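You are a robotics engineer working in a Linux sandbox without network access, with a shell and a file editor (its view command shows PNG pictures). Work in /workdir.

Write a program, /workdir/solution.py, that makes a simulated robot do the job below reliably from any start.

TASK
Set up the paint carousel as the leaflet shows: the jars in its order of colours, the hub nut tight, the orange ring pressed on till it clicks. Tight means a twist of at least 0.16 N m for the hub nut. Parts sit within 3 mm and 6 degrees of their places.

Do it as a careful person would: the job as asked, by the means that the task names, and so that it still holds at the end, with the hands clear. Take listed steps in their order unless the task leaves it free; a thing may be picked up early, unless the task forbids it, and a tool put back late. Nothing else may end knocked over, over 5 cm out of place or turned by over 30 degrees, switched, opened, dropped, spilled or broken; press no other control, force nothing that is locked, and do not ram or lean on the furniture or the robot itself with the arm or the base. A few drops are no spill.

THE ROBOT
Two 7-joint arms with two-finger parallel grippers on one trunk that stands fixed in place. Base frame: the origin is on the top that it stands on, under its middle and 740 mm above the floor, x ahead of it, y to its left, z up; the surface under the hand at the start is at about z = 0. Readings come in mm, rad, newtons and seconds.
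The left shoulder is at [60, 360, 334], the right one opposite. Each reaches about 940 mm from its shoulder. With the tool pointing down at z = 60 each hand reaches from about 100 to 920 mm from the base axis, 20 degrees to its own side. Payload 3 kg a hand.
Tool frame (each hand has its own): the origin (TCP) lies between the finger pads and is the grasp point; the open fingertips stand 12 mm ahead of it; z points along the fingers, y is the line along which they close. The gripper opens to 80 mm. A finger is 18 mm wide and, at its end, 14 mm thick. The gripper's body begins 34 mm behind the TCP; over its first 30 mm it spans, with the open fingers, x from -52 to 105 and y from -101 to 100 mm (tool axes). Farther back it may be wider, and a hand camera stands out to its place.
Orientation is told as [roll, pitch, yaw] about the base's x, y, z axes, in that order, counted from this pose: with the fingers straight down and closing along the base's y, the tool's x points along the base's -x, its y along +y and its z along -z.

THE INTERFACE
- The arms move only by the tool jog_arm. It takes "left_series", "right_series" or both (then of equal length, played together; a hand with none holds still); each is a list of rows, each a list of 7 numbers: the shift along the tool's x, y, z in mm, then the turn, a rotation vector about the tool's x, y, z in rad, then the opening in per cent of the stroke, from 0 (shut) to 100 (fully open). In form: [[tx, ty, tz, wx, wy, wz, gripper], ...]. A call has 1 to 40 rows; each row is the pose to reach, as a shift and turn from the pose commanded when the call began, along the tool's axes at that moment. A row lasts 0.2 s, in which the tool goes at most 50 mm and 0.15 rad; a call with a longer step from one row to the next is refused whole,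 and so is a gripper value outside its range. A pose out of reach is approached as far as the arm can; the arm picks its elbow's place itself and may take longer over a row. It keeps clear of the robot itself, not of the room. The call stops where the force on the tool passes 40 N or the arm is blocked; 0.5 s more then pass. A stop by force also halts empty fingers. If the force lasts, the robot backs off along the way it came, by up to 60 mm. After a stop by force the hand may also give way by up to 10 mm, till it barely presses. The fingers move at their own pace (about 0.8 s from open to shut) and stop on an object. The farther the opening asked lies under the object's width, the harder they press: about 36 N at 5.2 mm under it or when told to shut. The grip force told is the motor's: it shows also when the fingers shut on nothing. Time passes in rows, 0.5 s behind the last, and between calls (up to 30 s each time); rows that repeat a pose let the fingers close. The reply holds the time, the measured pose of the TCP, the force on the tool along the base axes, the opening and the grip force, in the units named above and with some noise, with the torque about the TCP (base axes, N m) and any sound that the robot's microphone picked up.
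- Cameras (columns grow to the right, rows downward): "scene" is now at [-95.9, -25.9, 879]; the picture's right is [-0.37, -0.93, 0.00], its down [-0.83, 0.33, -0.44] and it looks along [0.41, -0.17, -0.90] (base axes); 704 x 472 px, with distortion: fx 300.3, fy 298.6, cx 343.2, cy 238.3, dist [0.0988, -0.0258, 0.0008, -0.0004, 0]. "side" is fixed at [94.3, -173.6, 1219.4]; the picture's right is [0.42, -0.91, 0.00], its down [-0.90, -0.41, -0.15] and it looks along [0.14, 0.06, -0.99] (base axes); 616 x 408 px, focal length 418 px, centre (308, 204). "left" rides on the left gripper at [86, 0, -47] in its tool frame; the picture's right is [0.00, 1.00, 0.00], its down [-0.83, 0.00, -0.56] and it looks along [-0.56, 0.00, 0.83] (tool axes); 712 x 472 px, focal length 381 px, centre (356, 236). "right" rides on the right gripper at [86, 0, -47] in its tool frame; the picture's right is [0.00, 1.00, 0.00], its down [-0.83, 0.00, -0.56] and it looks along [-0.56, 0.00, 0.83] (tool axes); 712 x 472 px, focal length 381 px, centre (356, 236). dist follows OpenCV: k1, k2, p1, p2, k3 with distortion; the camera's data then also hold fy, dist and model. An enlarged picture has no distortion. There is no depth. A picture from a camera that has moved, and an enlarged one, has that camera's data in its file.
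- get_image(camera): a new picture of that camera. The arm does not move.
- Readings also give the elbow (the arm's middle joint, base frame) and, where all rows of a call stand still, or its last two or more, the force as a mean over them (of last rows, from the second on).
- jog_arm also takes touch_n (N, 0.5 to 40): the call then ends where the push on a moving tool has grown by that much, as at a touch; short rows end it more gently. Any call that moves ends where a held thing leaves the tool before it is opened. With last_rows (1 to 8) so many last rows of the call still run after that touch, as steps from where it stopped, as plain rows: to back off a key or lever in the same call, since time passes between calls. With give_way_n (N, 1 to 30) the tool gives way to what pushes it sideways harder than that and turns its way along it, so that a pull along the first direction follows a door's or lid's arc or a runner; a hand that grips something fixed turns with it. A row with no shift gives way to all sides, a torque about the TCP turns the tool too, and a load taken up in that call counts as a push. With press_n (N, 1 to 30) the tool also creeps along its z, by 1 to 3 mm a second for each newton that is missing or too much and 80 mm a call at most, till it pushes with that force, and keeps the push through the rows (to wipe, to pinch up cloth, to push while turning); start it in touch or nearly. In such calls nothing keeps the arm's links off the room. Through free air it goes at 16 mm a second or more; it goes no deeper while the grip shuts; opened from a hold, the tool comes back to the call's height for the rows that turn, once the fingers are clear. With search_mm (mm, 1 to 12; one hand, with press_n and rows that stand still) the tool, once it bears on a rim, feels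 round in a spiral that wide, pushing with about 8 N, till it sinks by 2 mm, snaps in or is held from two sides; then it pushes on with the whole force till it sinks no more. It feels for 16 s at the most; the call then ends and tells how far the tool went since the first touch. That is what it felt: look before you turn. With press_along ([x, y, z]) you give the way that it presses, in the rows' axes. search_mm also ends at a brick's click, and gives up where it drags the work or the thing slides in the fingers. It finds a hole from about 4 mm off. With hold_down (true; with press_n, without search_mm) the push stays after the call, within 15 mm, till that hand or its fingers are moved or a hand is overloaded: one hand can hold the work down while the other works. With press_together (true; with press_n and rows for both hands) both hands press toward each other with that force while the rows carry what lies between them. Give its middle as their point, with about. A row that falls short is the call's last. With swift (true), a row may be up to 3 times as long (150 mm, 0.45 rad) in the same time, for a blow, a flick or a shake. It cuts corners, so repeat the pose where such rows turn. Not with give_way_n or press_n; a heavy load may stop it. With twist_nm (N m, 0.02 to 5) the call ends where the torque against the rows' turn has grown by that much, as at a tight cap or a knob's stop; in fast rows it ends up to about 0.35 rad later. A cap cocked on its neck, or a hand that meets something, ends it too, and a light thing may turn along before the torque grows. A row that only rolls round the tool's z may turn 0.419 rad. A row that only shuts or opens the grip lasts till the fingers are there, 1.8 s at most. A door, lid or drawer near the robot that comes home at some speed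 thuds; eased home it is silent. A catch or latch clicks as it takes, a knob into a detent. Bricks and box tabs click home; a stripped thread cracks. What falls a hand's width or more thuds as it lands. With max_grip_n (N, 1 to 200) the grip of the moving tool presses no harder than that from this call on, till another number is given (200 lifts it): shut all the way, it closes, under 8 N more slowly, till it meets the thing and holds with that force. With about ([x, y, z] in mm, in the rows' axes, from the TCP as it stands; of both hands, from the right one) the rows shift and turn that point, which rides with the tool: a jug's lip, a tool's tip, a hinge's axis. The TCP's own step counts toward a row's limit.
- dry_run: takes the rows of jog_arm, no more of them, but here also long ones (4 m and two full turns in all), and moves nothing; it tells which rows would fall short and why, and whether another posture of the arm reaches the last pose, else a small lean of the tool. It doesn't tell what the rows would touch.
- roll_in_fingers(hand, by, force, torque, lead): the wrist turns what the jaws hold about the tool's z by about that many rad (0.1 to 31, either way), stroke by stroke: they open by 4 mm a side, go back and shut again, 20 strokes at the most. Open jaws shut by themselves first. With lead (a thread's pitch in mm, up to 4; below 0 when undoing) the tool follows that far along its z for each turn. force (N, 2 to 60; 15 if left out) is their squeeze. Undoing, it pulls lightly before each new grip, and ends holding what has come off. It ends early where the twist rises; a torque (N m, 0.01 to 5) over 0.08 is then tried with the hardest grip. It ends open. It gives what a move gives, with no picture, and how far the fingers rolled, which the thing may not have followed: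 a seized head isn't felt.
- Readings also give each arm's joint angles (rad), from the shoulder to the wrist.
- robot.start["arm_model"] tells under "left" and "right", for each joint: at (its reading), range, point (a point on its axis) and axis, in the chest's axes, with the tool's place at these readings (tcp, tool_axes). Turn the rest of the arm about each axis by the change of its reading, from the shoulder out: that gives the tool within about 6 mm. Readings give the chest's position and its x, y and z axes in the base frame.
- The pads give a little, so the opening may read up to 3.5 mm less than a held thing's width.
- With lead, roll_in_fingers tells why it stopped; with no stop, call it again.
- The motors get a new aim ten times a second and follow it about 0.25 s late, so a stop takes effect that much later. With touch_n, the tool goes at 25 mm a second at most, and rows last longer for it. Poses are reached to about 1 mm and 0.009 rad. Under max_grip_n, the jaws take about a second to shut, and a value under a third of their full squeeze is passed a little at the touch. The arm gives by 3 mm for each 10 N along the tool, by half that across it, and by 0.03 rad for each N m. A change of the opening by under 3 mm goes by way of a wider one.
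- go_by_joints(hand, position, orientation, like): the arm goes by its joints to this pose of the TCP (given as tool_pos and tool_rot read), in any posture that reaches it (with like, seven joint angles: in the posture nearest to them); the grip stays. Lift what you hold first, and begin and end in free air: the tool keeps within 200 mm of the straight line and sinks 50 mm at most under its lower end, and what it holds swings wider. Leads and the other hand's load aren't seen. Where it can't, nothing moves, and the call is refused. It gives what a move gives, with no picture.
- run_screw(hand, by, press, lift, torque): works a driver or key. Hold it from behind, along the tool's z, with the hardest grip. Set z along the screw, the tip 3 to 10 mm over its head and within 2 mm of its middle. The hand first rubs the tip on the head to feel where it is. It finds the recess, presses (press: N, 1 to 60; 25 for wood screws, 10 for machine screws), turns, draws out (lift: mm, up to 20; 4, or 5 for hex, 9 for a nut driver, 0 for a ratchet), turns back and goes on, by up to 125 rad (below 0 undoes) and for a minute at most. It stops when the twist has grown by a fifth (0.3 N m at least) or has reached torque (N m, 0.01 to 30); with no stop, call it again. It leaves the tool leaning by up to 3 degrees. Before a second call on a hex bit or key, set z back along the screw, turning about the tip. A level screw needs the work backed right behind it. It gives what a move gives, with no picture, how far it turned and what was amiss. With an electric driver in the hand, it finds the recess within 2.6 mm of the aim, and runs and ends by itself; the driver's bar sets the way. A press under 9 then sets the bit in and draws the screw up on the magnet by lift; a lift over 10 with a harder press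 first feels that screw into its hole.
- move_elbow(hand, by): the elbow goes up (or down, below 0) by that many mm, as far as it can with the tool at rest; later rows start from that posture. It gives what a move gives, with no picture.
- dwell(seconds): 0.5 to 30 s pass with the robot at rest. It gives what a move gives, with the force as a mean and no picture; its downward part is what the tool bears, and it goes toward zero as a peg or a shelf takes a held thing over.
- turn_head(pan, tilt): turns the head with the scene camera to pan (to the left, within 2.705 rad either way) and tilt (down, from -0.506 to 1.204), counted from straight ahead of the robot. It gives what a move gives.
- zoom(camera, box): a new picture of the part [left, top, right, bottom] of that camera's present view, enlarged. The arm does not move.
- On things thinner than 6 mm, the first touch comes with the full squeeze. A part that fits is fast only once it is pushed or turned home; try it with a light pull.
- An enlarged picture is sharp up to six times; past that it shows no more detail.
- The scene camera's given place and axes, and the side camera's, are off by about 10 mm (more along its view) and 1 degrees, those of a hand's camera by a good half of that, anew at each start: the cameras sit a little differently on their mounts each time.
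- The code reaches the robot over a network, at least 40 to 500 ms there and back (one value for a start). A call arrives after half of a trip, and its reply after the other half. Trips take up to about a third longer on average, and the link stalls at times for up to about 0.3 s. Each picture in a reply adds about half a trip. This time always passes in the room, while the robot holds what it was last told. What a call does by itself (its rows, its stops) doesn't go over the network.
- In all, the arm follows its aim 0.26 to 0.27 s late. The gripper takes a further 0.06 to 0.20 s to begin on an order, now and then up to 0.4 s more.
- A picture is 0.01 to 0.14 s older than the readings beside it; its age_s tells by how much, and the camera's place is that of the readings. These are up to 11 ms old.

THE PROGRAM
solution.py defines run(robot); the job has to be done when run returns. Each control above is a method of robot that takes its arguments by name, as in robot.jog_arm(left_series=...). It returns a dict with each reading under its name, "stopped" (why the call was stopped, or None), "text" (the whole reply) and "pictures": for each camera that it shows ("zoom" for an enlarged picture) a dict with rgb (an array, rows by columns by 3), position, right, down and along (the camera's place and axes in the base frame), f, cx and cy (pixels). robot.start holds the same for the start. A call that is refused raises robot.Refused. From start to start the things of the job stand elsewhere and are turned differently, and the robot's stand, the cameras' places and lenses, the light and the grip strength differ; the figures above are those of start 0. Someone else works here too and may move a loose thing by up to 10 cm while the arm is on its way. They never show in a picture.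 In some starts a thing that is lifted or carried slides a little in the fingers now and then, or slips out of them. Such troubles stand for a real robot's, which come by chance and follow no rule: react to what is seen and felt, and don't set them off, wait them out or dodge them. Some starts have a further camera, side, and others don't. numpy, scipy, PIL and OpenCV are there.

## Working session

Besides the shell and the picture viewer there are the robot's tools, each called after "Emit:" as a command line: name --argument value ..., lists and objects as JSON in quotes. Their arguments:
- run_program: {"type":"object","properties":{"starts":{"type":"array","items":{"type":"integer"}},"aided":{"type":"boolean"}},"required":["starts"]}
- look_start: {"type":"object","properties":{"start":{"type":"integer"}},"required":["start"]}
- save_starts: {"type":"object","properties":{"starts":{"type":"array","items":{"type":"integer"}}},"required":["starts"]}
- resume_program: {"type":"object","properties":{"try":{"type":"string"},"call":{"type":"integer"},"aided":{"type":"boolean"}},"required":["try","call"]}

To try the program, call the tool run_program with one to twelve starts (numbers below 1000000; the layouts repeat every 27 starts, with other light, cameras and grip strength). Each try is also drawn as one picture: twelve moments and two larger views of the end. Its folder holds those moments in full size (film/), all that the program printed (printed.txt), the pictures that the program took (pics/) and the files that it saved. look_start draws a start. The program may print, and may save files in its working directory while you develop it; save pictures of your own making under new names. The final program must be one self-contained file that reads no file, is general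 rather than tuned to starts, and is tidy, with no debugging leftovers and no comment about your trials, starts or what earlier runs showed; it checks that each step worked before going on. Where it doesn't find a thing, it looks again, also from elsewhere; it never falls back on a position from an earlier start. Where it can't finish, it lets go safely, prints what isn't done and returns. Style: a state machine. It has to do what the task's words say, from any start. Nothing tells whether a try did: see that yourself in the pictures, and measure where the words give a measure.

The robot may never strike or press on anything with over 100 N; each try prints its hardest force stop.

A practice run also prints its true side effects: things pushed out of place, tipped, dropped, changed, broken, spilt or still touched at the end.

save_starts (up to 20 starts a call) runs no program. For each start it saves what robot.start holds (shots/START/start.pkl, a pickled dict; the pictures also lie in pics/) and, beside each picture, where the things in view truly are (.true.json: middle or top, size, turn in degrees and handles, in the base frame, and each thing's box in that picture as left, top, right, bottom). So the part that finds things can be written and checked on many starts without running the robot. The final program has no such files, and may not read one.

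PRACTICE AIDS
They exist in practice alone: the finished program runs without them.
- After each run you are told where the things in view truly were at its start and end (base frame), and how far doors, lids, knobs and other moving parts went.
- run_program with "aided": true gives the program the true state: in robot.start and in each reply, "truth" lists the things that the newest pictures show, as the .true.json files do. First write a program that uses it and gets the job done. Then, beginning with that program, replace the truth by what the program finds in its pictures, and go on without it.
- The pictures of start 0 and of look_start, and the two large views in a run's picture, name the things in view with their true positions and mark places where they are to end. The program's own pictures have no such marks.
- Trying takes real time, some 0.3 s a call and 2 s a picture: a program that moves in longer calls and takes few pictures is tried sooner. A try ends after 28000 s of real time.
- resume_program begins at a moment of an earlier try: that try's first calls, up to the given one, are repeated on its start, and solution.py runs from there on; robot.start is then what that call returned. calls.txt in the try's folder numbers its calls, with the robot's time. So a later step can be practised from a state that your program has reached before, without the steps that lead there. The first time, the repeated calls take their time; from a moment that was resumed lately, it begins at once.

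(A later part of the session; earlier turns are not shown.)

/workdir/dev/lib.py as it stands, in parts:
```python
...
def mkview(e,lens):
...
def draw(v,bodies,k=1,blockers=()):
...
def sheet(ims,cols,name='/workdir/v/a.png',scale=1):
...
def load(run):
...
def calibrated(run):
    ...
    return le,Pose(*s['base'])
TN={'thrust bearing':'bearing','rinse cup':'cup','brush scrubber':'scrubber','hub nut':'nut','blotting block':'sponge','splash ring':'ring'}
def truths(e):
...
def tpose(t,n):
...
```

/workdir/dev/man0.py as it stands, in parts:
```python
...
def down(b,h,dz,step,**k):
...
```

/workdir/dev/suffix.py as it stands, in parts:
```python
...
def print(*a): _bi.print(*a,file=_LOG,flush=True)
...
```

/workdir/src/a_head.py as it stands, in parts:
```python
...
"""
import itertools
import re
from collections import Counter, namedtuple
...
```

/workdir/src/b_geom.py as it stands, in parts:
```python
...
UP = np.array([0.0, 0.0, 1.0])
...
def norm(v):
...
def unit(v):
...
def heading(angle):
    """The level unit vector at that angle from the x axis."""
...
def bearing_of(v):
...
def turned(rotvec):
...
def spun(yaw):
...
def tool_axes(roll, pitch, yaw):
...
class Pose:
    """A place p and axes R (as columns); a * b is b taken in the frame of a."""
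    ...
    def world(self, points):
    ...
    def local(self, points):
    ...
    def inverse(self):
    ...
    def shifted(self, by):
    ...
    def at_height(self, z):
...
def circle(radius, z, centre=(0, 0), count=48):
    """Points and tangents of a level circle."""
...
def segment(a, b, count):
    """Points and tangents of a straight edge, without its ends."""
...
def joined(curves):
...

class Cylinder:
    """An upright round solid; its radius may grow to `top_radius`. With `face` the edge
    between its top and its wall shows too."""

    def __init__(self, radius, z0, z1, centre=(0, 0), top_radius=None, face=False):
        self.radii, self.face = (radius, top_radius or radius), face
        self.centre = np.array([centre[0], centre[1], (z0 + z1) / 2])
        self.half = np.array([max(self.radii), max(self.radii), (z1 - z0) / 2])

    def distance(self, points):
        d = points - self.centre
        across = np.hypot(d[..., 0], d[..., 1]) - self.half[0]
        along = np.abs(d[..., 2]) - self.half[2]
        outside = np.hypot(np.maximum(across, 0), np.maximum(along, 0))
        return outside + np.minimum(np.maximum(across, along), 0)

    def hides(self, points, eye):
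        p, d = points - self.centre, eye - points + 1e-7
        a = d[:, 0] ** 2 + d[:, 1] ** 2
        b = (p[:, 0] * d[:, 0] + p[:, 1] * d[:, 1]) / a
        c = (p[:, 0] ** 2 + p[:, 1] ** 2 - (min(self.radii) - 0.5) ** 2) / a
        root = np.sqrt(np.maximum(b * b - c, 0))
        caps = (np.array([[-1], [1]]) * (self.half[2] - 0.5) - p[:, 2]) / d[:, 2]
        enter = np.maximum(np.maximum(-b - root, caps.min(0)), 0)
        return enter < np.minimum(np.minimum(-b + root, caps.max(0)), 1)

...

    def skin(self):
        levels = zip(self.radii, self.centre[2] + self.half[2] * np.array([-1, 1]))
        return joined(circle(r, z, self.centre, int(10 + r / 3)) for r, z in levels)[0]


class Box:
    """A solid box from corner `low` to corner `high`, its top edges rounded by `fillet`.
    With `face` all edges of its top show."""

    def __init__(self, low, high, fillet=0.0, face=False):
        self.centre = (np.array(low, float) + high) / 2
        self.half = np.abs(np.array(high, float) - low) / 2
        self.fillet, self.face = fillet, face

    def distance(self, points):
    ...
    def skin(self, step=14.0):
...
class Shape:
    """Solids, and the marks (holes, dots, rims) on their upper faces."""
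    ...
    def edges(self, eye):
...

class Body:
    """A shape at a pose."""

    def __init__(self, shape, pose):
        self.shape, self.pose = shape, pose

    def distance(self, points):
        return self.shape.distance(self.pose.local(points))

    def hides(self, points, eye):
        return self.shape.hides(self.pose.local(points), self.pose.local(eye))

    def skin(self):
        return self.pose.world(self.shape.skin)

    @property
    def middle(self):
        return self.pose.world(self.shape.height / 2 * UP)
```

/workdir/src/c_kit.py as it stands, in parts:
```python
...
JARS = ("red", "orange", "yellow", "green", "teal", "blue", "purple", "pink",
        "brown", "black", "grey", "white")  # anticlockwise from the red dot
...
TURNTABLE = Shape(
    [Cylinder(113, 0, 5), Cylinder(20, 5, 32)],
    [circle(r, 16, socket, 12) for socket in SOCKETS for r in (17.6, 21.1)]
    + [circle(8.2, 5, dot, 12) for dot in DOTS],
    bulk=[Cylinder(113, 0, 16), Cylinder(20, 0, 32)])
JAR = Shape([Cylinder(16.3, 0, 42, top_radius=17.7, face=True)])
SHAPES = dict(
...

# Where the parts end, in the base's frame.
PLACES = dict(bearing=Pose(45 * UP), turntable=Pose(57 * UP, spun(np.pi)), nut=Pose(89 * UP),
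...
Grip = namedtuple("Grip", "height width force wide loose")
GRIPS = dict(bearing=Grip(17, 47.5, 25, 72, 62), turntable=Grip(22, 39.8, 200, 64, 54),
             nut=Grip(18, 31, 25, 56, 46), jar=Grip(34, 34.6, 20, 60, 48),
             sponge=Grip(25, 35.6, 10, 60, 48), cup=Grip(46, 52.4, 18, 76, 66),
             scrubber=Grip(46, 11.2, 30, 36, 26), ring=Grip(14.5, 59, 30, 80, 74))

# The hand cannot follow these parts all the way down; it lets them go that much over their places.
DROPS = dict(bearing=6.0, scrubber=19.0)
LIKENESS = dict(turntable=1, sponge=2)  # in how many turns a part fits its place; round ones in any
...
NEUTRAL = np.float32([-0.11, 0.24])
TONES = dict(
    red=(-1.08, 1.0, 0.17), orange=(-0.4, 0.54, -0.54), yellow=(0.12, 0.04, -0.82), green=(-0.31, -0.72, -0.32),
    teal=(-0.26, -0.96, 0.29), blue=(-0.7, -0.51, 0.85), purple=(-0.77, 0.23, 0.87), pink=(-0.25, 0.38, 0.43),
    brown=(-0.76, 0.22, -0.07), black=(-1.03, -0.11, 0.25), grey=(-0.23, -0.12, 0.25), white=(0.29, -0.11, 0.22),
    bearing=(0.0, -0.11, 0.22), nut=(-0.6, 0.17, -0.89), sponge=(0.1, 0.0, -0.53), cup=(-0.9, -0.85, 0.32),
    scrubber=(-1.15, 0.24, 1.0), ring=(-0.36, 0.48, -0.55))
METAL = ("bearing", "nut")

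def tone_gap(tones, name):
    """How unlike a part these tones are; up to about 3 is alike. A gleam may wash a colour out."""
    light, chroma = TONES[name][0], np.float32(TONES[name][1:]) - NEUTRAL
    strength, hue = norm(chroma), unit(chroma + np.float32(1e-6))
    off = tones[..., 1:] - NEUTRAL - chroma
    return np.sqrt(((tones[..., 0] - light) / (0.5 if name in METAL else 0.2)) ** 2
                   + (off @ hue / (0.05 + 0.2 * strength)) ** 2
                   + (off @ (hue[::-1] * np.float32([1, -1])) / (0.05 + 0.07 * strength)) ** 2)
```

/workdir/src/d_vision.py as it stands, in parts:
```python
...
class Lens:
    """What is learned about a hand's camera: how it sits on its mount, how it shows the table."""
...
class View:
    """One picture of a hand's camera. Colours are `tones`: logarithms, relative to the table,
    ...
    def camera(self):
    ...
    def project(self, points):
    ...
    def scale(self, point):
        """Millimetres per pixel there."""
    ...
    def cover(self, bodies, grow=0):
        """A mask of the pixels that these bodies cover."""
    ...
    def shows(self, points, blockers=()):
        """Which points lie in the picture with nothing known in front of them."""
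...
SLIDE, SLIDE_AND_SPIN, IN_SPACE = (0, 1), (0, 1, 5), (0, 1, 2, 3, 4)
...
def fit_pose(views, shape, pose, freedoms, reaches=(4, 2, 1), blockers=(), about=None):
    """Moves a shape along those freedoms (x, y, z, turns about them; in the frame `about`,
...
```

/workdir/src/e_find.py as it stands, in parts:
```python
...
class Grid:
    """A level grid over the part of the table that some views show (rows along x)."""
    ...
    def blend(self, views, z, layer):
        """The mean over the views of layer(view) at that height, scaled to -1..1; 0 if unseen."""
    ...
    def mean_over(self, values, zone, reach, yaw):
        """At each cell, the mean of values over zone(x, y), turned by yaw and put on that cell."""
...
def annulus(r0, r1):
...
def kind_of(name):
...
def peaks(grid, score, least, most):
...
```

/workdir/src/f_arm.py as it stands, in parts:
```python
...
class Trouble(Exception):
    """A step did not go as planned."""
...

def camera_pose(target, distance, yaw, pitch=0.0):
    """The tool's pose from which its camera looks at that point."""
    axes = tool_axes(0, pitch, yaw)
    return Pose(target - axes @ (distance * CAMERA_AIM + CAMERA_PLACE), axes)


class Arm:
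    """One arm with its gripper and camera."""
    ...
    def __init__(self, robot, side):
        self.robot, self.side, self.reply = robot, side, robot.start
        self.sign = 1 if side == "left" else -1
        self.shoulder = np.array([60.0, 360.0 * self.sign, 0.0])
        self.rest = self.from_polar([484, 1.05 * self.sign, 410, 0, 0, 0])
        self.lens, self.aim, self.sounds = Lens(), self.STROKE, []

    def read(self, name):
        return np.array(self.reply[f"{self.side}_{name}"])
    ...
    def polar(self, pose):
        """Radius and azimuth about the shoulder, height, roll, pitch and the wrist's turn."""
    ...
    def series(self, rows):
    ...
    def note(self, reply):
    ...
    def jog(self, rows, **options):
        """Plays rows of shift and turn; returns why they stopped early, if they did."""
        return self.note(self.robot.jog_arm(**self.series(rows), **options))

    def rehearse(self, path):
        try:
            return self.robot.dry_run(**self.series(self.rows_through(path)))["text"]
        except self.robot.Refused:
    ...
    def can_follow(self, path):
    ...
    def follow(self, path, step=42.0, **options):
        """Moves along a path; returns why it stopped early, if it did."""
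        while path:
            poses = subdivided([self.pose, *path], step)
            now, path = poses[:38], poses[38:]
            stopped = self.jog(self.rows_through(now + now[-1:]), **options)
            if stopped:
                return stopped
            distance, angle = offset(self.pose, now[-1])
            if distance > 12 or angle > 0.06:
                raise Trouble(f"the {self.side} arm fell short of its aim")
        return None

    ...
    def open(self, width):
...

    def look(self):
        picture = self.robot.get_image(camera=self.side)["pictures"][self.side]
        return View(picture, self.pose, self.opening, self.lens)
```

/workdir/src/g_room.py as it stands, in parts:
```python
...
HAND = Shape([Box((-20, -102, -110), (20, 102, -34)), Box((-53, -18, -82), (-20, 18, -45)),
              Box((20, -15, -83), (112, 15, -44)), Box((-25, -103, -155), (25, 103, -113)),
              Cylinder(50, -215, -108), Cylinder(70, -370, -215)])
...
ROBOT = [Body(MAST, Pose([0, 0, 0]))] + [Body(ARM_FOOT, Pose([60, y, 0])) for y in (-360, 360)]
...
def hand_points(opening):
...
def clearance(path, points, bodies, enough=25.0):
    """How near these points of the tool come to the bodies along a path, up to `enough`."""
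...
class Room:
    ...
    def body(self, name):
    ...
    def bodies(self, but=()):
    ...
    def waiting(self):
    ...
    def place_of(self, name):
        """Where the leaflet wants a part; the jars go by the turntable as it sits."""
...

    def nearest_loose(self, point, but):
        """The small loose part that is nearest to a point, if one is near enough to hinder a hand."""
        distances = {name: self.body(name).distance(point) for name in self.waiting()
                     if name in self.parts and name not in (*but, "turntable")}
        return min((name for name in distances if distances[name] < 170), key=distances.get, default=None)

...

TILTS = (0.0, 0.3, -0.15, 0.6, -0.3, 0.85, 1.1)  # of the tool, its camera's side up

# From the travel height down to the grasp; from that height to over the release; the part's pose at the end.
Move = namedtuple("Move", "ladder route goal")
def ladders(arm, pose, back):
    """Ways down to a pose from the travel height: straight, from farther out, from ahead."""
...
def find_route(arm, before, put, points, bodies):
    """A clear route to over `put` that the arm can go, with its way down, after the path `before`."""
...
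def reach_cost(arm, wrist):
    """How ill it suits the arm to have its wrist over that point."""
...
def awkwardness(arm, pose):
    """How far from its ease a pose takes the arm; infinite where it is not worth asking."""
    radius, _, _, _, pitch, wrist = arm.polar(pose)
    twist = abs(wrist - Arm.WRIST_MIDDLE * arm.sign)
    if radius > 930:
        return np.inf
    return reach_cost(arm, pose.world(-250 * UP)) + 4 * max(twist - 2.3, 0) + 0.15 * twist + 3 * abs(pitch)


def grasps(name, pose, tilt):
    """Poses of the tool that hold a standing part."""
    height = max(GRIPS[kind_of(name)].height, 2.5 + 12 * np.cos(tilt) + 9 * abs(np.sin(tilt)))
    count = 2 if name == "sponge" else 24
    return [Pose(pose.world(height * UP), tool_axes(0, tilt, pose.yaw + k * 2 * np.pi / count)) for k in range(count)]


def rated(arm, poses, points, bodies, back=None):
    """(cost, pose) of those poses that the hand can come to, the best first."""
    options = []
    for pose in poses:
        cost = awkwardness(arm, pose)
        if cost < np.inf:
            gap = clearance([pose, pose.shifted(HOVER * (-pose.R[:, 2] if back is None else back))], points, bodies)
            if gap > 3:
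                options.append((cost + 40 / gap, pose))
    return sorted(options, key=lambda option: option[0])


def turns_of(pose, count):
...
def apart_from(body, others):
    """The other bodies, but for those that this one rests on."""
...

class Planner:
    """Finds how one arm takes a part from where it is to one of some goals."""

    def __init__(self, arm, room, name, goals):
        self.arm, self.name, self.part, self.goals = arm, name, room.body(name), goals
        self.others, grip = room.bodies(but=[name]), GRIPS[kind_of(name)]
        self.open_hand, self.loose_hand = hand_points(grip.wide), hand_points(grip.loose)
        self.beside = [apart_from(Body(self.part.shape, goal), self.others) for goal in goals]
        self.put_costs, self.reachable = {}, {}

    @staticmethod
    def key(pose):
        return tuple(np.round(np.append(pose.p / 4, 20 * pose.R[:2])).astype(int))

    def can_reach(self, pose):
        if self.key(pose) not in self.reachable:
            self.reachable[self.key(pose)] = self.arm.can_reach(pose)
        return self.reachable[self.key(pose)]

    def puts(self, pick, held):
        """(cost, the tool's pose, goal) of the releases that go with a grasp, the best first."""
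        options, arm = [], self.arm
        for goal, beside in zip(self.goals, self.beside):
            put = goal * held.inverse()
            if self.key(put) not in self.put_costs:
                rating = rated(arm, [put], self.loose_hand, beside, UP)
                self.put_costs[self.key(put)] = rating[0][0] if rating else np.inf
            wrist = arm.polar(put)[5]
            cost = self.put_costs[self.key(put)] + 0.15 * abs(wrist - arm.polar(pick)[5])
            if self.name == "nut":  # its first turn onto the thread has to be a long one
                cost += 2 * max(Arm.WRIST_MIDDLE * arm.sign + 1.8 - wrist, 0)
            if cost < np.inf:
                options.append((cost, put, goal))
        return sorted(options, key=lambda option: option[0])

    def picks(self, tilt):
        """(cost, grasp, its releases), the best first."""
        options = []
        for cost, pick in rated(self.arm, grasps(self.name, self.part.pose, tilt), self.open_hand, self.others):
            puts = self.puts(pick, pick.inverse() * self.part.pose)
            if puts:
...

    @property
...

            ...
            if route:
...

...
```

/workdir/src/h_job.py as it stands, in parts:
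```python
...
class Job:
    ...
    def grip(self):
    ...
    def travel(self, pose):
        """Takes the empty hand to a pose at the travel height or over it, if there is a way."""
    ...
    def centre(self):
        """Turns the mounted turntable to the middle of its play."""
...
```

```bash
cd /workdir && cp -r src /tmp/src_028 && python3 - <<'E'
import re
def sub(f,a,b,n=1):
    s=open(f).read(); assert s.count(a)>=1,(f,a[:60]); assert n==0 or s.count(a)==n,(f,a[:60],s.count(a)); open(f,'w').write(s.replace(a,b))
def between(f,a,b,new):
    s=open(f).read(); i=s.index(a); j=s.index(b,i) if b else len(s); open(f,'w').write(s[:i]+new+s[j:])
open('dev/ed.py','w').write('''def sub(f,a,b,n=1):
    f='/workdir/src/'+f+'.py'; s=open(f).read(); assert s.count(a)>=1,(f,a[:60]); assert n==0 or s.count(a)==n,(f,a[:60],s.count(a)); open(f,'w').write(s.replace(a,b))
def between(f,a,b,new):
    f='/workdir/src/'+f+'.py'; s=open(f).read(); i=s.index(a); j=s.index(b,i) if b else len(s); open(f,'w').write(s[:i]+new+s[j:])
''')
exec(open('dev/ed.py').read())
sub('a_head','import itertools\n','import contextlib\nimport itertools\n')
between('b_geom','class Cylinder:','    def distance','''class Cylinder:
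    """An upright round solid, less the cylinders `hollows`; its radius may grow to `top_radius`.
    With `face` the edge between an end and the wall shows too."""

    def __init__(self, radius, z0, z1, centre=(0, 0), top_radius=None, face=False, hollows=()):
        self.radii, self.face, self.hollows = (radius, top_radius or radius), face, hollows
        self.centre = np.array([centre[0], centre[1], (z0 + z1) / 2])
        self.half = np.array([max(self.radii), max(self.radii), (z1 - z0) / 2])

''')
between('b_geom','    def hides(self, points, eye):\n        p, d = points','    def skin(self):\n        levels','''    def crossing(self, points, eye, margin):
        """The stretch of each line from a point (0) to the eye (1) that lies inside."""
        p, d = points - self.centre, eye - points + 1e-7
        a = d[:, 0] ** 2 + d[:, 1] ** 2
        b = (p[:, 0] * d[:, 0] + p[:, 1] * d[:, 1]) / a
        c = (p[:, 0] ** 2 + p[:, 1] ** 2 - (min(self.radii) + margin) ** 2) / a
        root = np.sqrt(np.maximum(b * b - c, 0))
        caps = (np.array([[-1], [1]]) * (self.half[2] + margin) - p[:, 2]) / d[:, 2]
        return np.maximum(np.maximum(-b - root, caps.min(0)), 0), np.minimum(np.minimum(-b + root, caps.max(0)), 1)

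    def hides(self, points, eye):
        enter, leave = self.crossing(points, eye, -0.5)
        hidden = enter < leave
        for hollow in self.hollows:
            into, out = hollow.crossing(points, eye, 0.5)
            hidden &= (enter < into) | (leave > out)
        return hidden

    def rims(self):
        levels = zip(self.radii, self.centre[2] + self.half[2] * np.array([-1, 1]))
        return [circle(radius, z, self.centre, int(10 + radius)) for radius, z in levels]

    def contour(self, eye):
        """Points and tangents of the outline that is seen from `eye`."""
        e, half, curves = eye - self.centre, self.half[2], []
        for radius, side in zip(self.radii, (-1, 1)):
            points, tangents = circle(radius, side * half, count=int(24 + radius))
            wall_seen = ((e - points)[:, :2] * points[:, :2]).sum(1) > 0
            rim = wall_seen != (side * e[2] > half)
            curves.append((points[rim], tangents[rim]))
            if self.face and side * e[2] > half:
                curves.append((points[~rim] * [0.98, 0.98, 1], tangents[~rim]))
        if norm(e[:2]) > 1.5 * self.half[0]:
            spread = np.arccos(self.half[0] / norm(e[:2]))
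            for side in heading(bearing_of(e) + np.array([-spread, spread])):
                ends = self.radii[0] * side - half * UP, self.radii[1] * side + half * UP
                curves.append(segment(*ends, int(2 + half / 2)))
        points, tangents = joined(curves)
        return joined([(points + self.centre, tangents)] + [rim for hollow in self.hollows for rim in hollow.rims()])

''')
between('b_geom','    def skin(self):\n        levels','class Box','''    def skin(self):
        return joined(self.rims())[0][::2]


''')
sub('b_geom','''class Body:
    """A shape at a pose."""
''','''def resting(shape, spot, axes):
    """The pose with these axes in which a shape touches the table, its middle over that spot."""
    return Pose(spot - shape.height / 2 * axes[:, 2], axes).at_height(-(shape.skin @ axes[2]).min())


class Body:
    """A shape at a pose."""
''')
between('c_kit','JAR = Shape(','# Where the parts end','''JAR = Shape([Cylinder(16.6, 0.6, 26.5, face=True), Cylinder(17.6, 26.5, 41.2, face=True)],
            bulk=[Cylinder(16.6, 0, 42, top_radius=17.7)])
SHAPES = dict(
    dict.fromkeys(JARS, JAR),
    turntable=TURNTABLE,
    bearing=Shape([Cylinder(24, 0, 12, face=True, hollows=[Cylinder(13, 0, 12)])]),
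    nut=Shape([Cylinder(10, 0, 5.5, face=True, hollows=[Cylinder(5, 0, 4)]),
               Cylinder(16, 5.5, 18, face=True, hollows=[Cylinder(5, 7, 18)])]),
    sponge=Shape([Box((-25, -18, 0), (25, 18, 26), 2.0, face=True)]),
    cup=Shape([Cylinder(25, 0, 56, top_radius=26.7, hollows=[Cylinder(23.7, 4, 56)])]),
    scrubber=Shape([Cylinder(19.6, 0, 5), Cylinder(6, 5, 48, face=True)],
                   bulk=[Cylinder(19.6, 0, 14), Cylinder(6, 0, 48)]),
    ring=Shape([Cylinder(30, 0, 14, face=True, hollows=[Cylinder(27, 0, 10), Cylinder(16, 10, 14)])]))
TWO_FACED = ("bearing", "sponge")  # the same either way up

''')
sub('c_kit','''             scrubber=Grip(46, 11.2, 30, 36, 26), ring=Grip(14.5, 59, 30, 80, 74))
''','''             scrubber=Grip(46, 11.2, 30, 36, 26), ring=Grip(14.5, 59, 30, 80, 74))
SPONGE_LENGTHWISE = Grip(25, 49.6, 10, 74, 62)
''')
between('c_kit','def tone_gap','','''def tone_gap(tones, name, shade=0.2):
    """How unlike a part these tones are; up to about 3 is alike. A gleam may wash a colour out."""
    light, chroma = TONES[name][0], np.float32(TONES[name][1:]) - NEUTRAL
    strength, hue = norm(chroma), unit(chroma + np.float32(1e-6))
    off = tones[..., 1:] - NEUTRAL - chroma
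    return np.sqrt(((tones[..., 0] - light) / (0.5 if name in METAL else shade)) ** 2
                   + (off @ hue / (0.05 + 0.2 * strength)) ** 2
                   + (off @ (hue[::-1] * np.float32([1, -1])) / (0.05 + 0.07 * strength)) ** 2)
''')
sub('f_arm','''    def look(self):
        picture = self.robot.get_image(camera=self.side)["pictures"][self.side]
        return View(picture, self.pose, self.opening, self.lens)
''','''    def look(self):
        picture = self.robot.get_image(camera=self.side)["pictures"][self.side]
        return View(picture, self.pose, self.opening, self.lens)

    def enlarge(self, view, point, span):
        """A closer picture of what the present view shows within `span` of a point."""
        half = np.minimum(span / view.scale(point) * view.size / view.size[1], view.size / 2)
        middle = np.clip(view.project(point), half, view.size - half)
        box = [int(v) for v in (*(middle - half), *(middle + half))]
        return View(self.robot.zoom(camera=self.side, box=box)["pictures"]["zoom"], view.tool, self.opening, self.lens)
''')
E
cat >> src/e_find.py <<'E'


# ---------------------------------------------------------------- finding a part that fell

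def coloured_spots(views, name, known):
    """Middles of patches in a part's colour that are none of the `known` bodies, the best first."""
    grid, radius = Grid(views, 3.0), 0.7 * SHAPES[name].radius
    likeness = {view: np.clip(4 - tone_gap(view.tones, name, 0.4), 0, 1) * (1 - view.table) * (1 - view.cover(known))
                for view in views}
    heights, scores = np.arange(12, 135, 12), []
    for z in heights:
        like = grid.blend(views, z, likeness.get)
        scores.append(grid.mean_over(like, annulus(0, radius), 30, 0)
                      - grid.mean_over(like, annulus(40, 52), 55, 0) - z / 800)
    best = np.max(scores, 0)
    cells = [tuple(np.int32(np.round((xy - grid.low) / grid.step))) for xy in peaks(grid, best, 0.3, 4)]
    return [np.array([*grid.xy[cell], heights[np.argmax(scores, 0)[cell]]]) for cell in cells]


class Outlines:
    """The directions of a picture's edges, spread by a millimetre or two."""

    def __init__(self, view, point):
        self.view, pixel = view, 1 / view.scale(point)
        image = cv2.GaussianBlur(np.sqrt(view.image), (0, 0), 0.4 * pixel)
        gx, gy = (cv2.Scharr(image, -1, *order) * pixel / 32 for order in ((1, 0), (0, 1)))
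        xx, yy, xy = (cv2.transform(a * b, np.ones((1, 3))) for a, b in ((gx, gx), (gy, gy), (gx, gy)))
        self.field = cv2.GaussianBlur(cv2.merge([xx - yy, 2 * xy]) / (xx + yy + 0.1)[..., None], (0, 0), pixel)

    def agreement(self, shape, pose, shifts, blockers):
        """For each shift of a shape, how well its edges run along the picture's."""
        view, (points, tangents) = self.view, shape.edges(pose.local(self.view.camera.p))
        points = pose.world(points)
        along = unit(view.project(points + 0.1 * tangents @ pose.R.T) - view.project(points))
        wanted = np.stack([along[:, 1] ** 2 - along[:, 0] ** 2, -2 * along[:, 0] * along[:, 1]], -1)
        seen = view.shows(points, blockers)
        found = view.read(self.field, view.project(points + shifts[:, None]))
        return (found * wanted).sum(-1) @ seen / (seen.sum() + 10)


def orientations(name, leans):
    """The ways in which a part can be turned at each of these leans."""
    spins = (0, np.pi / 2) if name == "sponge" else (0,)
    return [spun(yaw) @ turned([0, lean, 0]) @ spun(spin) for lean in leans for spin in spins
            for yaw in np.arange(24 if np.sin(lean) > 0.01 or name == "sponge" else 1) * np.pi / 12
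            if lean < 2 or name not in TWO_FACED]


def examine(views, name, spot, blockers):
    """The best fit of a part whose middle is near that spot: at rest on the table, or propped up on something."""
    shape, outlines = SHAPES[name], [Outlines(view, spot) for view in views]
    level = np.array([(x, y, 0) for x in np.arange(-18, 19, 2) for y in np.arange(-18, 19, 2)])
    space = np.array(list(itertools.product(np.arange(-12, 13, 3), repeat=3)))
    rests = orientations(name, (0, 1.97) if name == "scrubber" else (0, np.pi / 2, np.pi))
    props = orientations(name, np.arange(7) * np.pi / 6)

    def best_placed(poses, shifts):
        scores = np.array([sum(o.agreement(shape, pose, shifts, blockers) for o in outlines) for pose in poses])
        return [poses[k].shifted(shifts[scores[k].argmax()]) for k in np.argsort(-scores.max(1))[:5]]

    fits = [fit_pose(views, shape, pose, SLIDE_AND_SPIN, (3, 2, 1, 1), blockers)
            for pose in best_placed([resting(shape, spot, axes) for axes in rests], level)]
    for pose in best_placed([Pose(spot - shape.height / 2 * axes[:, 2], axes) for axes in props], space):
        middle = Pose(Body(shape, pose).middle, pose.R)
        fit = fit_pose(views, shape, pose, range(6 if name == "sponge" else 5), (4, 3, 2, 1, 1), blockers, middle)
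        fits.append(fit._replace(quality=fit.quality - 0.1))
    print("   examine", [(round(f.pose.lean, 2), round(f.pose.R[2,1], 1), round(bearing_of(f.pose.R[:, 2]), 2), round(f.quality, 2)) for f in fits])  # dev
    return max(fits, key=lambda fit: fit.quality)
E
cat > /tmp/t17.py <<'E'
exec(open('/workdir/dev/lib.py').read())
np.set_printoptions(legacy='1.25')
# run name idx...
run,name=sys.argv[1:3]; L=load(run); le,base=calibrated(run)
V=[mkview(L[int(i)],le) for i in sys.argv[3:]]
T={}
for i in sys.argv[3:]: T.update(truths(L[int(i)]))
known=[Body(SHAPES[k],tpose(t,k)) for k,t in T.items() if k!=name and k in SHAPES and k!='turntable']
t=time.time(); S=coloured_spots(V,name,known+ROBOT); print(S,T.get(name,{}).get('centre'),time.time()-t)
ims=[]
for s in S[:1]:
    t=time.time(); f=examine(V,name,s,[b for b in known if b.distance(s)<80]); print(Body(SHAPES[name],f.pose).middle,f.pose.R[:,2],f[1:],time.time()-t)
    for v in V:
        u=v.project(s); im=draw(v,[Body(SHAPES[name],f.pose)],3); ims.append(cv2.getRectSubPix(im,(400,400),tuple(map(float,u*3))))
sheet(ims,4)
E
python3 /tmp/t17.py 028_start6 cup 118 119; python3 /tmp/t17.py 028_start3 nut 36 37;  python3 /tmp/t17.py 028_start6 brown 94 95
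```

```text
[array([453.07, 151.24,  24.  ]), array([207.07, -58.76,  12.  ]), array([579.07, -82.76,  12.  ]), array([483.07, 241.24,  84.  ])] [448.0, 150.0, 26.0] 0.5072770118713379
   examine [(1.57, 0.0, 0.35, 0.56), (1.57, 0.0, -2.8, 0.46), (1.57, 0.0, 0.39, 0.45), (1.57, 0.0, -2.73, 0.51), (3.14, 0.0, -0.45, 0.24), (1.56, -0.0, 0.36, 0.73), (2.49, -0.0, -2.94, 0.34), (1.59, 0.0, -2.77, 0.46), (2.47, 0.1, -2.95, 0.4), (1.56, 0.0, 0.36, 0.74)]
[449.96 150.55  22.38] [0.94 0.35 0.01] (0.7435754189944135, 179) 4.742906093597412
[array([716.07, 103.11,  12.  ]), array([548.07, 364.11,  12.  ]), array([563.07, 442.11,  12.  ]), array([515.07, 430.11,  48.  ])] None 0.5069458484649658
   examine [(3.14, 0.0, -0.24, 0.33), (1.57, 0.0, -3.02, 0.31), (1.57, 0.0, -3.0, 0.46), (1.57, 0.0, 3.09, 0.31), (1.57, 0.0, -2.16, 0.32), (0.66, 0.1, 0.6, 0.16), (1.76, 0.0, -3.01, 0.29), (0.64, 0.2, 0.6, 0.24), (0.65, -0.0, 0.56, 0.18), (0.52, -0.1, 2.57, 0.34)]
[724.25 113.63  16.  ] [-0.99 -0.14  0.  ] (0.45918367346938777, 98) 5.153603553771973
[array([544.81, 123.68,  12.  ]), array([541.81, 120.68,  12.  ]), array([538.81, 117.68,  12.  ]), array([538.81, 120.68,  12.  ])] [533.0, 113.0, 21.0] 0.47257113456726074
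   examine [(0.0, 0.0, 0.0, 0.61), (3.14, 0.0, -0.11, 0.41), (1.57, 0.0, 1.1, 0.25), (1.57, 0.0, 0.7, 0.21), (1.57, 0.0, 1.32, 0.2), (0.03, 0.0, -2.38, 0.62), (3.05, 0.1, 0.82, 0.37), (0.51, 0.0, -1.86, 0.33), (0.49, 0.0, -2.44, 0.28), (2.59, 0.0, 1.16, 0.25)]
[533.91 113.68  20.36] [-0.03 -0.02  1.  ] (0.6227722772277228, 202) 5.765748977661133
```

```bash
cd /workdir && cat > /tmp/t18.py <<'E'
exec(open('/workdir/dev/lib.py').read())
L=load('028_start6'); le,base=calibrated('028_start6')
V=[mkview(L[i],le) for i in (118,119)]
sh=SHAPES['cup']; pose=resting(sh,np.array([448,150,0.]),spun(.36)@turned([0,1.555,0]))
ims=[]
for v in V:
    u=v.project([448,150,26.]); im=draw(v,[Body(sh,pose)],5); ims.append(cv2.getRectSubPix(im,(600,600),tuple(map(float,u*5))))
v=mkview(L[116],le); tp=tpose(truths(L[116])['cup'],'cup'); f=fit_pose([v],sh,tp,SLIDE); print(f.pose.p,tp.p,f[1:])
ims.append(cv2.getRectSubPix(draw(v,[Body(sh,f.pose)],2),(600,600),tuple(map(float,v.project(tp.p+28*UP)*2))))
print(truths(L[116])['cup'],truths(L[118])['cup'])
sheet(ims,3,scale=.85)
E
python3 /tmp/t18.py
```

```text
[379.72 199.16   0.  ] [380. 199.   0.] (np.float64(0.7952755905511811), 127)
{'name': 'rinse cup', 'centre': [380.0, 199.0, 28.0], 'size': [54.0, 52.0, 56.0], 'yaw': 121.0, 'tilt': 0, 'foot_top_z': [0.0, 56.0]} {'name': 'rinse cup', 'centre': [448.0, 150.0, 26.0], 'size': [54.0, 52.0, 56.0], 'yaw': 111.0, 'tilt': 89, 'foot_top_z': [-3.0, 55.0]}
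```

View /workdir/v/a.png

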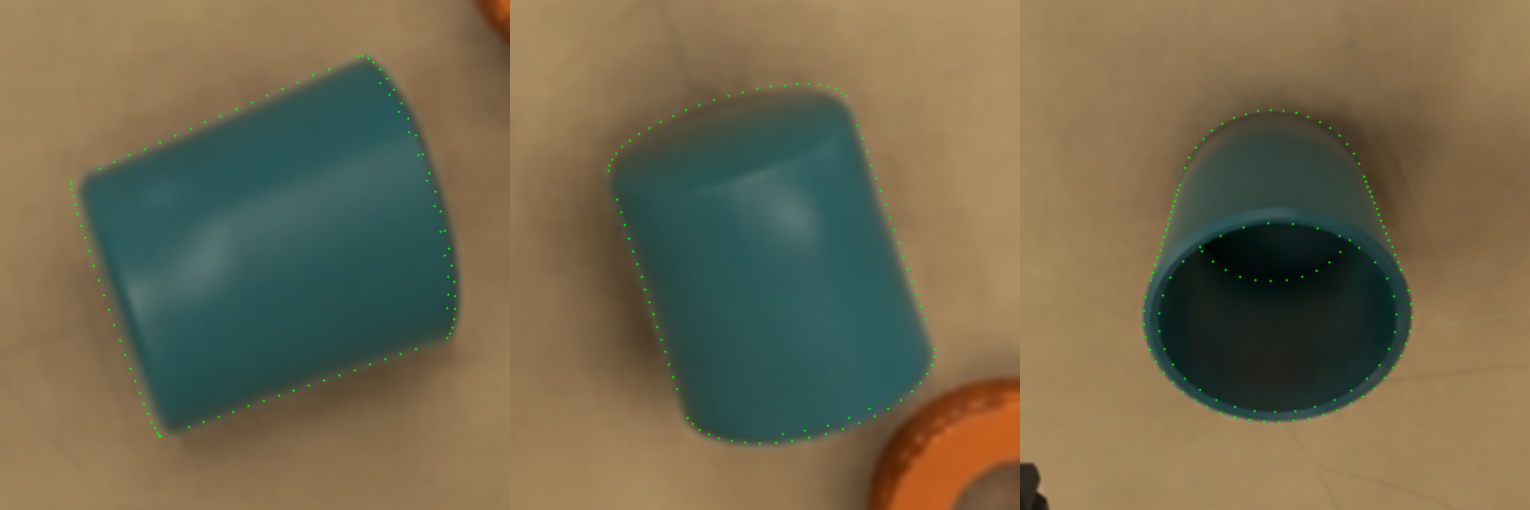

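```bash
cd /workdir && python3 - <<'E'
exec(open('dev/ed.py').read())
sub('c_kit','cup=Shape([Cylinder(25, 0, 56, top_radius=26.7, hollows=[Cylinder(23.7, 4, 56)])])','cup=Shape([Cylinder(24.6, 0.6, 56, top_radius=26.5, hollows=[Cylinder(22.6, 4, 56, top_radius=23.7)])],\n              bulk=[Cylinder(25.5, 0, 56, top_radius=26.7)])')
# ---- arm
sub('f_arm','''self.lens, self.aim, self.sounds = Lens(), self.STROKE, []
''','''self.lens, self.aim, self.sounds = Lens(), self.STROKE, []
        self.balked = []  # places of the wrist that it fell short of
''')
sub('f_arm','''        return self.note(self.robot.jog_arm(**self.series(rows), **options))
''','''        try:
            return self.note(self.robot.jog_arm(**self.series(rows), **options))
        except self.robot.Refused as refusal:
            raise Trouble(f"the {self.side} arm refused to move: {refusal}") from refusal
''')
sub('f_arm','''                raise Trouble(f"the {self.side} arm fell short of its aim")''','''                self.balked.append(wrist_of(now[-1]))
                raise Trouble(f"the {self.side} arm fell short of its aim")''')
sub('f_arm','''def camera_pose(''','''def wrist_of(pose):
    return pose.world(-250 * UP)


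def camera_pose(''')
# ---- room
sub('g_room','''    if radius > 930:
        return np.inf
    return reach_cost(arm, pose.world(-250 * UP)) + 4''','''    if radius > 930 or any(norm(wrist_of(pose) - place) < 30 for place in arm.balked):
        return np.inf
    return reach_cost(arm, wrist_of(pose)) + 4''')
sub('g_room','TILTS = (0.0, 0.3, -0.15, 0.6, -0.3, 0.85, 1.1)  # of the tool, its camera\'s side up\n','''TILTS = (0.0, 0.3, -0.15, 0.6, -0.3, 0.9, -0.48, 1.1)  # of the tool, its camera's side up
NEAREST_RELEASE = 305.0  # from the shoulder; nearer in, a loaded arm runs into the robot's body
''')
sub('c_kit','TWO_FACED = ("bearing", "sponge")  # the same either way up\n','''TWO_FACED = ("bearing", "sponge")  # the same either way up
UPRIGHT, HEAD_DOWN = 0.12, 2.2  # a part's lean under the one, over the other
''')
between('g_room','def grasps(','def rated(','''def grip_of(name, pose):
    return SPONGE_LENGTHWISE if name == "sponge" and abs(pose.R[2, 1]) > 0.7 else GRIPS[kind_of(name)]


def grasps(name, pose, tilt):
    """Poses of the tool that hold a part across its axis, however it rests."""
    along, height = GRIPS[kind_of(name)].height, SHAPES[name].height
    point = pose.world((height - along if pose.lean > HEAD_DOWN else min(along, height + 5 * pose.R[2, 2])) * UP)
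    point[2] = max(point[2], 2.5 + 12 * np.cos(tilt) + 9 * abs(np.sin(tilt)))
    if np.sin(pose.lean) > UPRIGHT:
        yaw, count = bearing_of(pose.R[:, 2]), 2
    else:
        yaw, count = pose.yaw, 2 if name == "sponge" else 24
    return [Pose(point, tool_axes(0, tilt, yaw + k * 2 * np.pi / count)) for k in range(count)]


def held_in(tool, pose):
    """A part's pose in the tool's frame, once the fingers have centred and squared it."""
    held, across = tool.inverse() * pose, np.array([1, 0, 1])
    squaring = turned(np.cross(held.R[:, 2], unit(held.R[:, 2] * across)))
    return Pose(squaring @ held.p * across, squaring @ held.R)


def set_downs(part, spots, held):
    """Poses of the tool that set a part on these spots: upright, or on its side if it was head down.
    Where the hand would meet the table, the part is left to tip or sink the last bit."""
    slant, hand = np.arctan2(-held.R[0, 2], -held.R[2, 2]), hand_points(Arm.STROKE)
    pitch = np.sign(slant) * np.pi / 2 * (part.pose.lean > HEAD_DOWN) - slant
    for gap, tip in itertools.product((0, 3), np.linspace(0, 0.22, 12)):
        axes = tool_axes(0, pitch - np.sign(pitch) * tip, 0) @ held.R
        put = resting(part.shape, 0 * UP, axes).shifted(gap * UP) * held.inverse()
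        if put.world(hand)[:, 2].min() > 2:
            return [pose * put for spot in spots for pose in turns_of(Pose(spot), 12)]
    return []


''')
between('g_room','class Planner:','','''class Planner:
    """Finds how one arm takes a part from where it is to its place, or else to one of some spots."""

    def __init__(self, arm, room, name, spots=None):
        self.arm, self.name, self.part, self.spots = arm, name, room.body(name), spots
        self.place = room.place_of(name).shifted(DROPS.get(name, 0) * UP)
        self.others, grip = room.bodies(but=[name]), grip_of(name, self.part.pose)
        self.beside = self.others if spots is not None else apart_from(Body(self.part.shape, self.place), self.others)
        self.open_hand, self.loose_hand = hand_points(grip.wide), hand_points(grip.loose)
        self.releases, self.reachable = {}, {}

    def can_reach(self, pose):
        key = tuple(np.round(np.append(pose.p / 4, 20 * pose.R[:2])))
        if key not in self.reachable:
            self.reachable[key] = self.arm.can_reach(pose)
        return self.reachable[key]

    def rate_releases(self, held):
        if self.spots is None:
            poses = [goal * held.inverse() for goal in turns_of(self.place, LIKENESS.get(self.name, 24))]
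        else:
            poses = set_downs(self.part, self.spots, held)
        poses = [pose for pose in poses if norm((wrist_of(pose) - self.arm.shoulder)[:2]) > NEAREST_RELEASE]
        return rated(self.arm, poses, self.loose_hand, self.beside, UP)

    def puts(self, pick, held):
        """(cost, the tool's pose) of the releases that go with a grasp, the best first."""
        turn_matters = self.name in LIKENESS and self.spots is None
        key = tuple(np.round(np.append(held.p, 50 * (held.R if turn_matters else held.R[:, 2]))))
        if key not in self.releases:
            self.releases[key] = self.rate_releases(held)
        options, arm = [], self.arm
        for cost, put in self.releases[key]:
            wrist = arm.polar(put)[5]
            if self.name == "nut" and self.spots is None:  # its first turn onto the thread has to be a long one
                cost += 2 * max(Arm.WRIST_MIDDLE * arm.sign + 1.8 - wrist, 0)
            options.append((cost + 0.15 * abs(wrist - arm.polar(pick)[5]), put))
        return sorted(options, key=lambda option: option[0])

    def picks(self, tilt):
        """(cost, grasp, its releases), the best first."""
        options = []
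        for cost, pick in rated(self.arm, grasps(self.name, self.part.pose, tilt), self.open_hand, self.others):
            if self.part.distance(pick.world(HAND.skin)).min() > 2:
                puts = self.puts(pick, held_in(pick, self.part.pose))
                options += [(cost + puts[0][0], pick, puts)] if puts else []
        return sorted(options, key=lambda option: option[0])

    def route_for(self, before, held, puts):
        """A route to one of the best releases and the part's pose there, or None."""
        load = np.concatenate([self.loose_hand, held.world(self.part.shape.skin)])
        for put in itertools.islice((put for _, put in puts[:12] if self.can_reach(put)), 3):
            route = find_route(self.arm, before, put, load, self.others)
            if route:
                return route, put * held
        return None

    def search(self, picks, travel, visits=4):
        """Takes the hand over a grasp from which the whole move can be made, and returns that move."""
        for _, pick, puts in picks:
            if not (self.can_reach(pick) and any(self.can_reach(put) for _, put in puts[:12])):
                continue
            held, back = held_in(pick, self.part.pose), -pick.R[:, 2]
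            for top, hover, _ in ladders(self.arm, pick, back):
                lift = [pick.shifted(8 * back), hover, top]
                if (clearance([hover, top], self.open_hand, self.others) > 5
                        and clearance(lift, held.world(self.part.shape.skin), apart_from(self.part, self.others)) > 2
                        and self.can_reach(top) and travel(top) and self.arm.can_follow([hover, pick])):
                    found = self.route_for([hover, pick, hover, top], held, puts)
                    if found:
                        return Move([top, hover, pick], *found)
                    break
            visits -= 1
            if not visits:
                break
        return None
''')
sub('g_room','''    def nearest_loose(self, point, but):''','''    def is_crowded(self, name):
        """Whether the loose parts leave a hand no room at a part's place."""
        place, hand = self.place_of(name).shifted(DROPS.get(name, 0) * UP), hand_points(GRIPS[kind_of(name)].loose)
        loose = [self.body(other) for other in self.waiting() if other != name and other in self.parts]
        return all(clearance([pose], hand, loose) <= 3 for pose in grasps(name, place, 0.0))

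    def nearest_loose(self, point, but):''')
E
sed -n '/    def will_be_covered/,/^# ---.* planning/p' src/g_room.py
```

```text
    def will_be_covered(self, name, arms):
        """Whether the carousel will be in the way of the hands when this part's turn comes."""
        part, turn = self.body(name), STEPS.index(name)
        distance = norm(part.pose.p - self.base.p)
        if distance > 240 or distance < TURNTABLE.radius + part.shape.radius + 6:
            return distance <= 240
        bodies = ([Body(SHAPES[other], self.place_of(other)) for other in STEPS[:turn]]
                  + self.bodies(but=STEPS[:turn + 1]))
        hand = hand_points(GRIPS[kind_of(name)].wide)
        return not any(cost < 9 for arm in arms
                       for cost, _ in rated(arm, grasps(name, part.pose, 0.0), hand, bodies))

    def is_crowded(self, name):
        """Whether the loose parts leave a hand no room at a part's place."""
        place, hand = self.place_of(name).shifted(DROPS.get(name, 0) * UP), hand_points(GRIPS[kind_of(name)].loose)
        loose = [self.body(other) for other in self.waiting() if other != name and other in self.parts]
        return all(clearance([pose], hand, loose) <= 3 for pose in grasps(name, place, 0.0))

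    def nearest_loose(self, point, but):
        """The small loose part that is nearest to a point, if one is near enough to hinder a hand."""
        distances = {name: self.body(name).distance(point) for name in self.waiting()
                     if name in self.parts and name not in (*but, "turntable")}
        return min((name for name in distances if distances[name] < 170), key=distances.get, default=None)

    def free_spots(self, name, arm, arms, views):
        """Bare places on the table where `arm` can set a part down and it is easily taken up again."""
        radius, place = SHAPES[name].radius, self.place_of(name).p
        spots = np.array([(x, y, 0.0) for x in range(120, 600, 20) for y in range(-660, 661, 20)])
        room = np.min([body.distance(spots + 4 * UP) for body in self.bodies(but=[name])], 0) - radius
        tall = np.min([body.distance(spots + 60 * UP) for body in ROBOT + self.cards], 0)
        free = ((room > 34) & (tall > 75) & (norm(spots - self.base.p) > 165 + radius)
                & (norm(spots - self.parts[name].p) > 40))
        costs = [reach_cost(arm, spot) + min(reach_cost(a, spot) + reach_cost(a, place) for a in arms)
                 + 60 / gap + norm(spot - place) / 500 for spot, gap in zip(spots[free], np.minimum(room[free], 70))]
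        best = []
        for spot in spots[free][np.argsort(costs)]:
            if len(best) < 4 and all(norm(spot - other) > 70 for other in best) and is_bare(views, spot, radius + 28):
                best.append(spot)
        return best


# ---------------------------------------------------------------- planning
```

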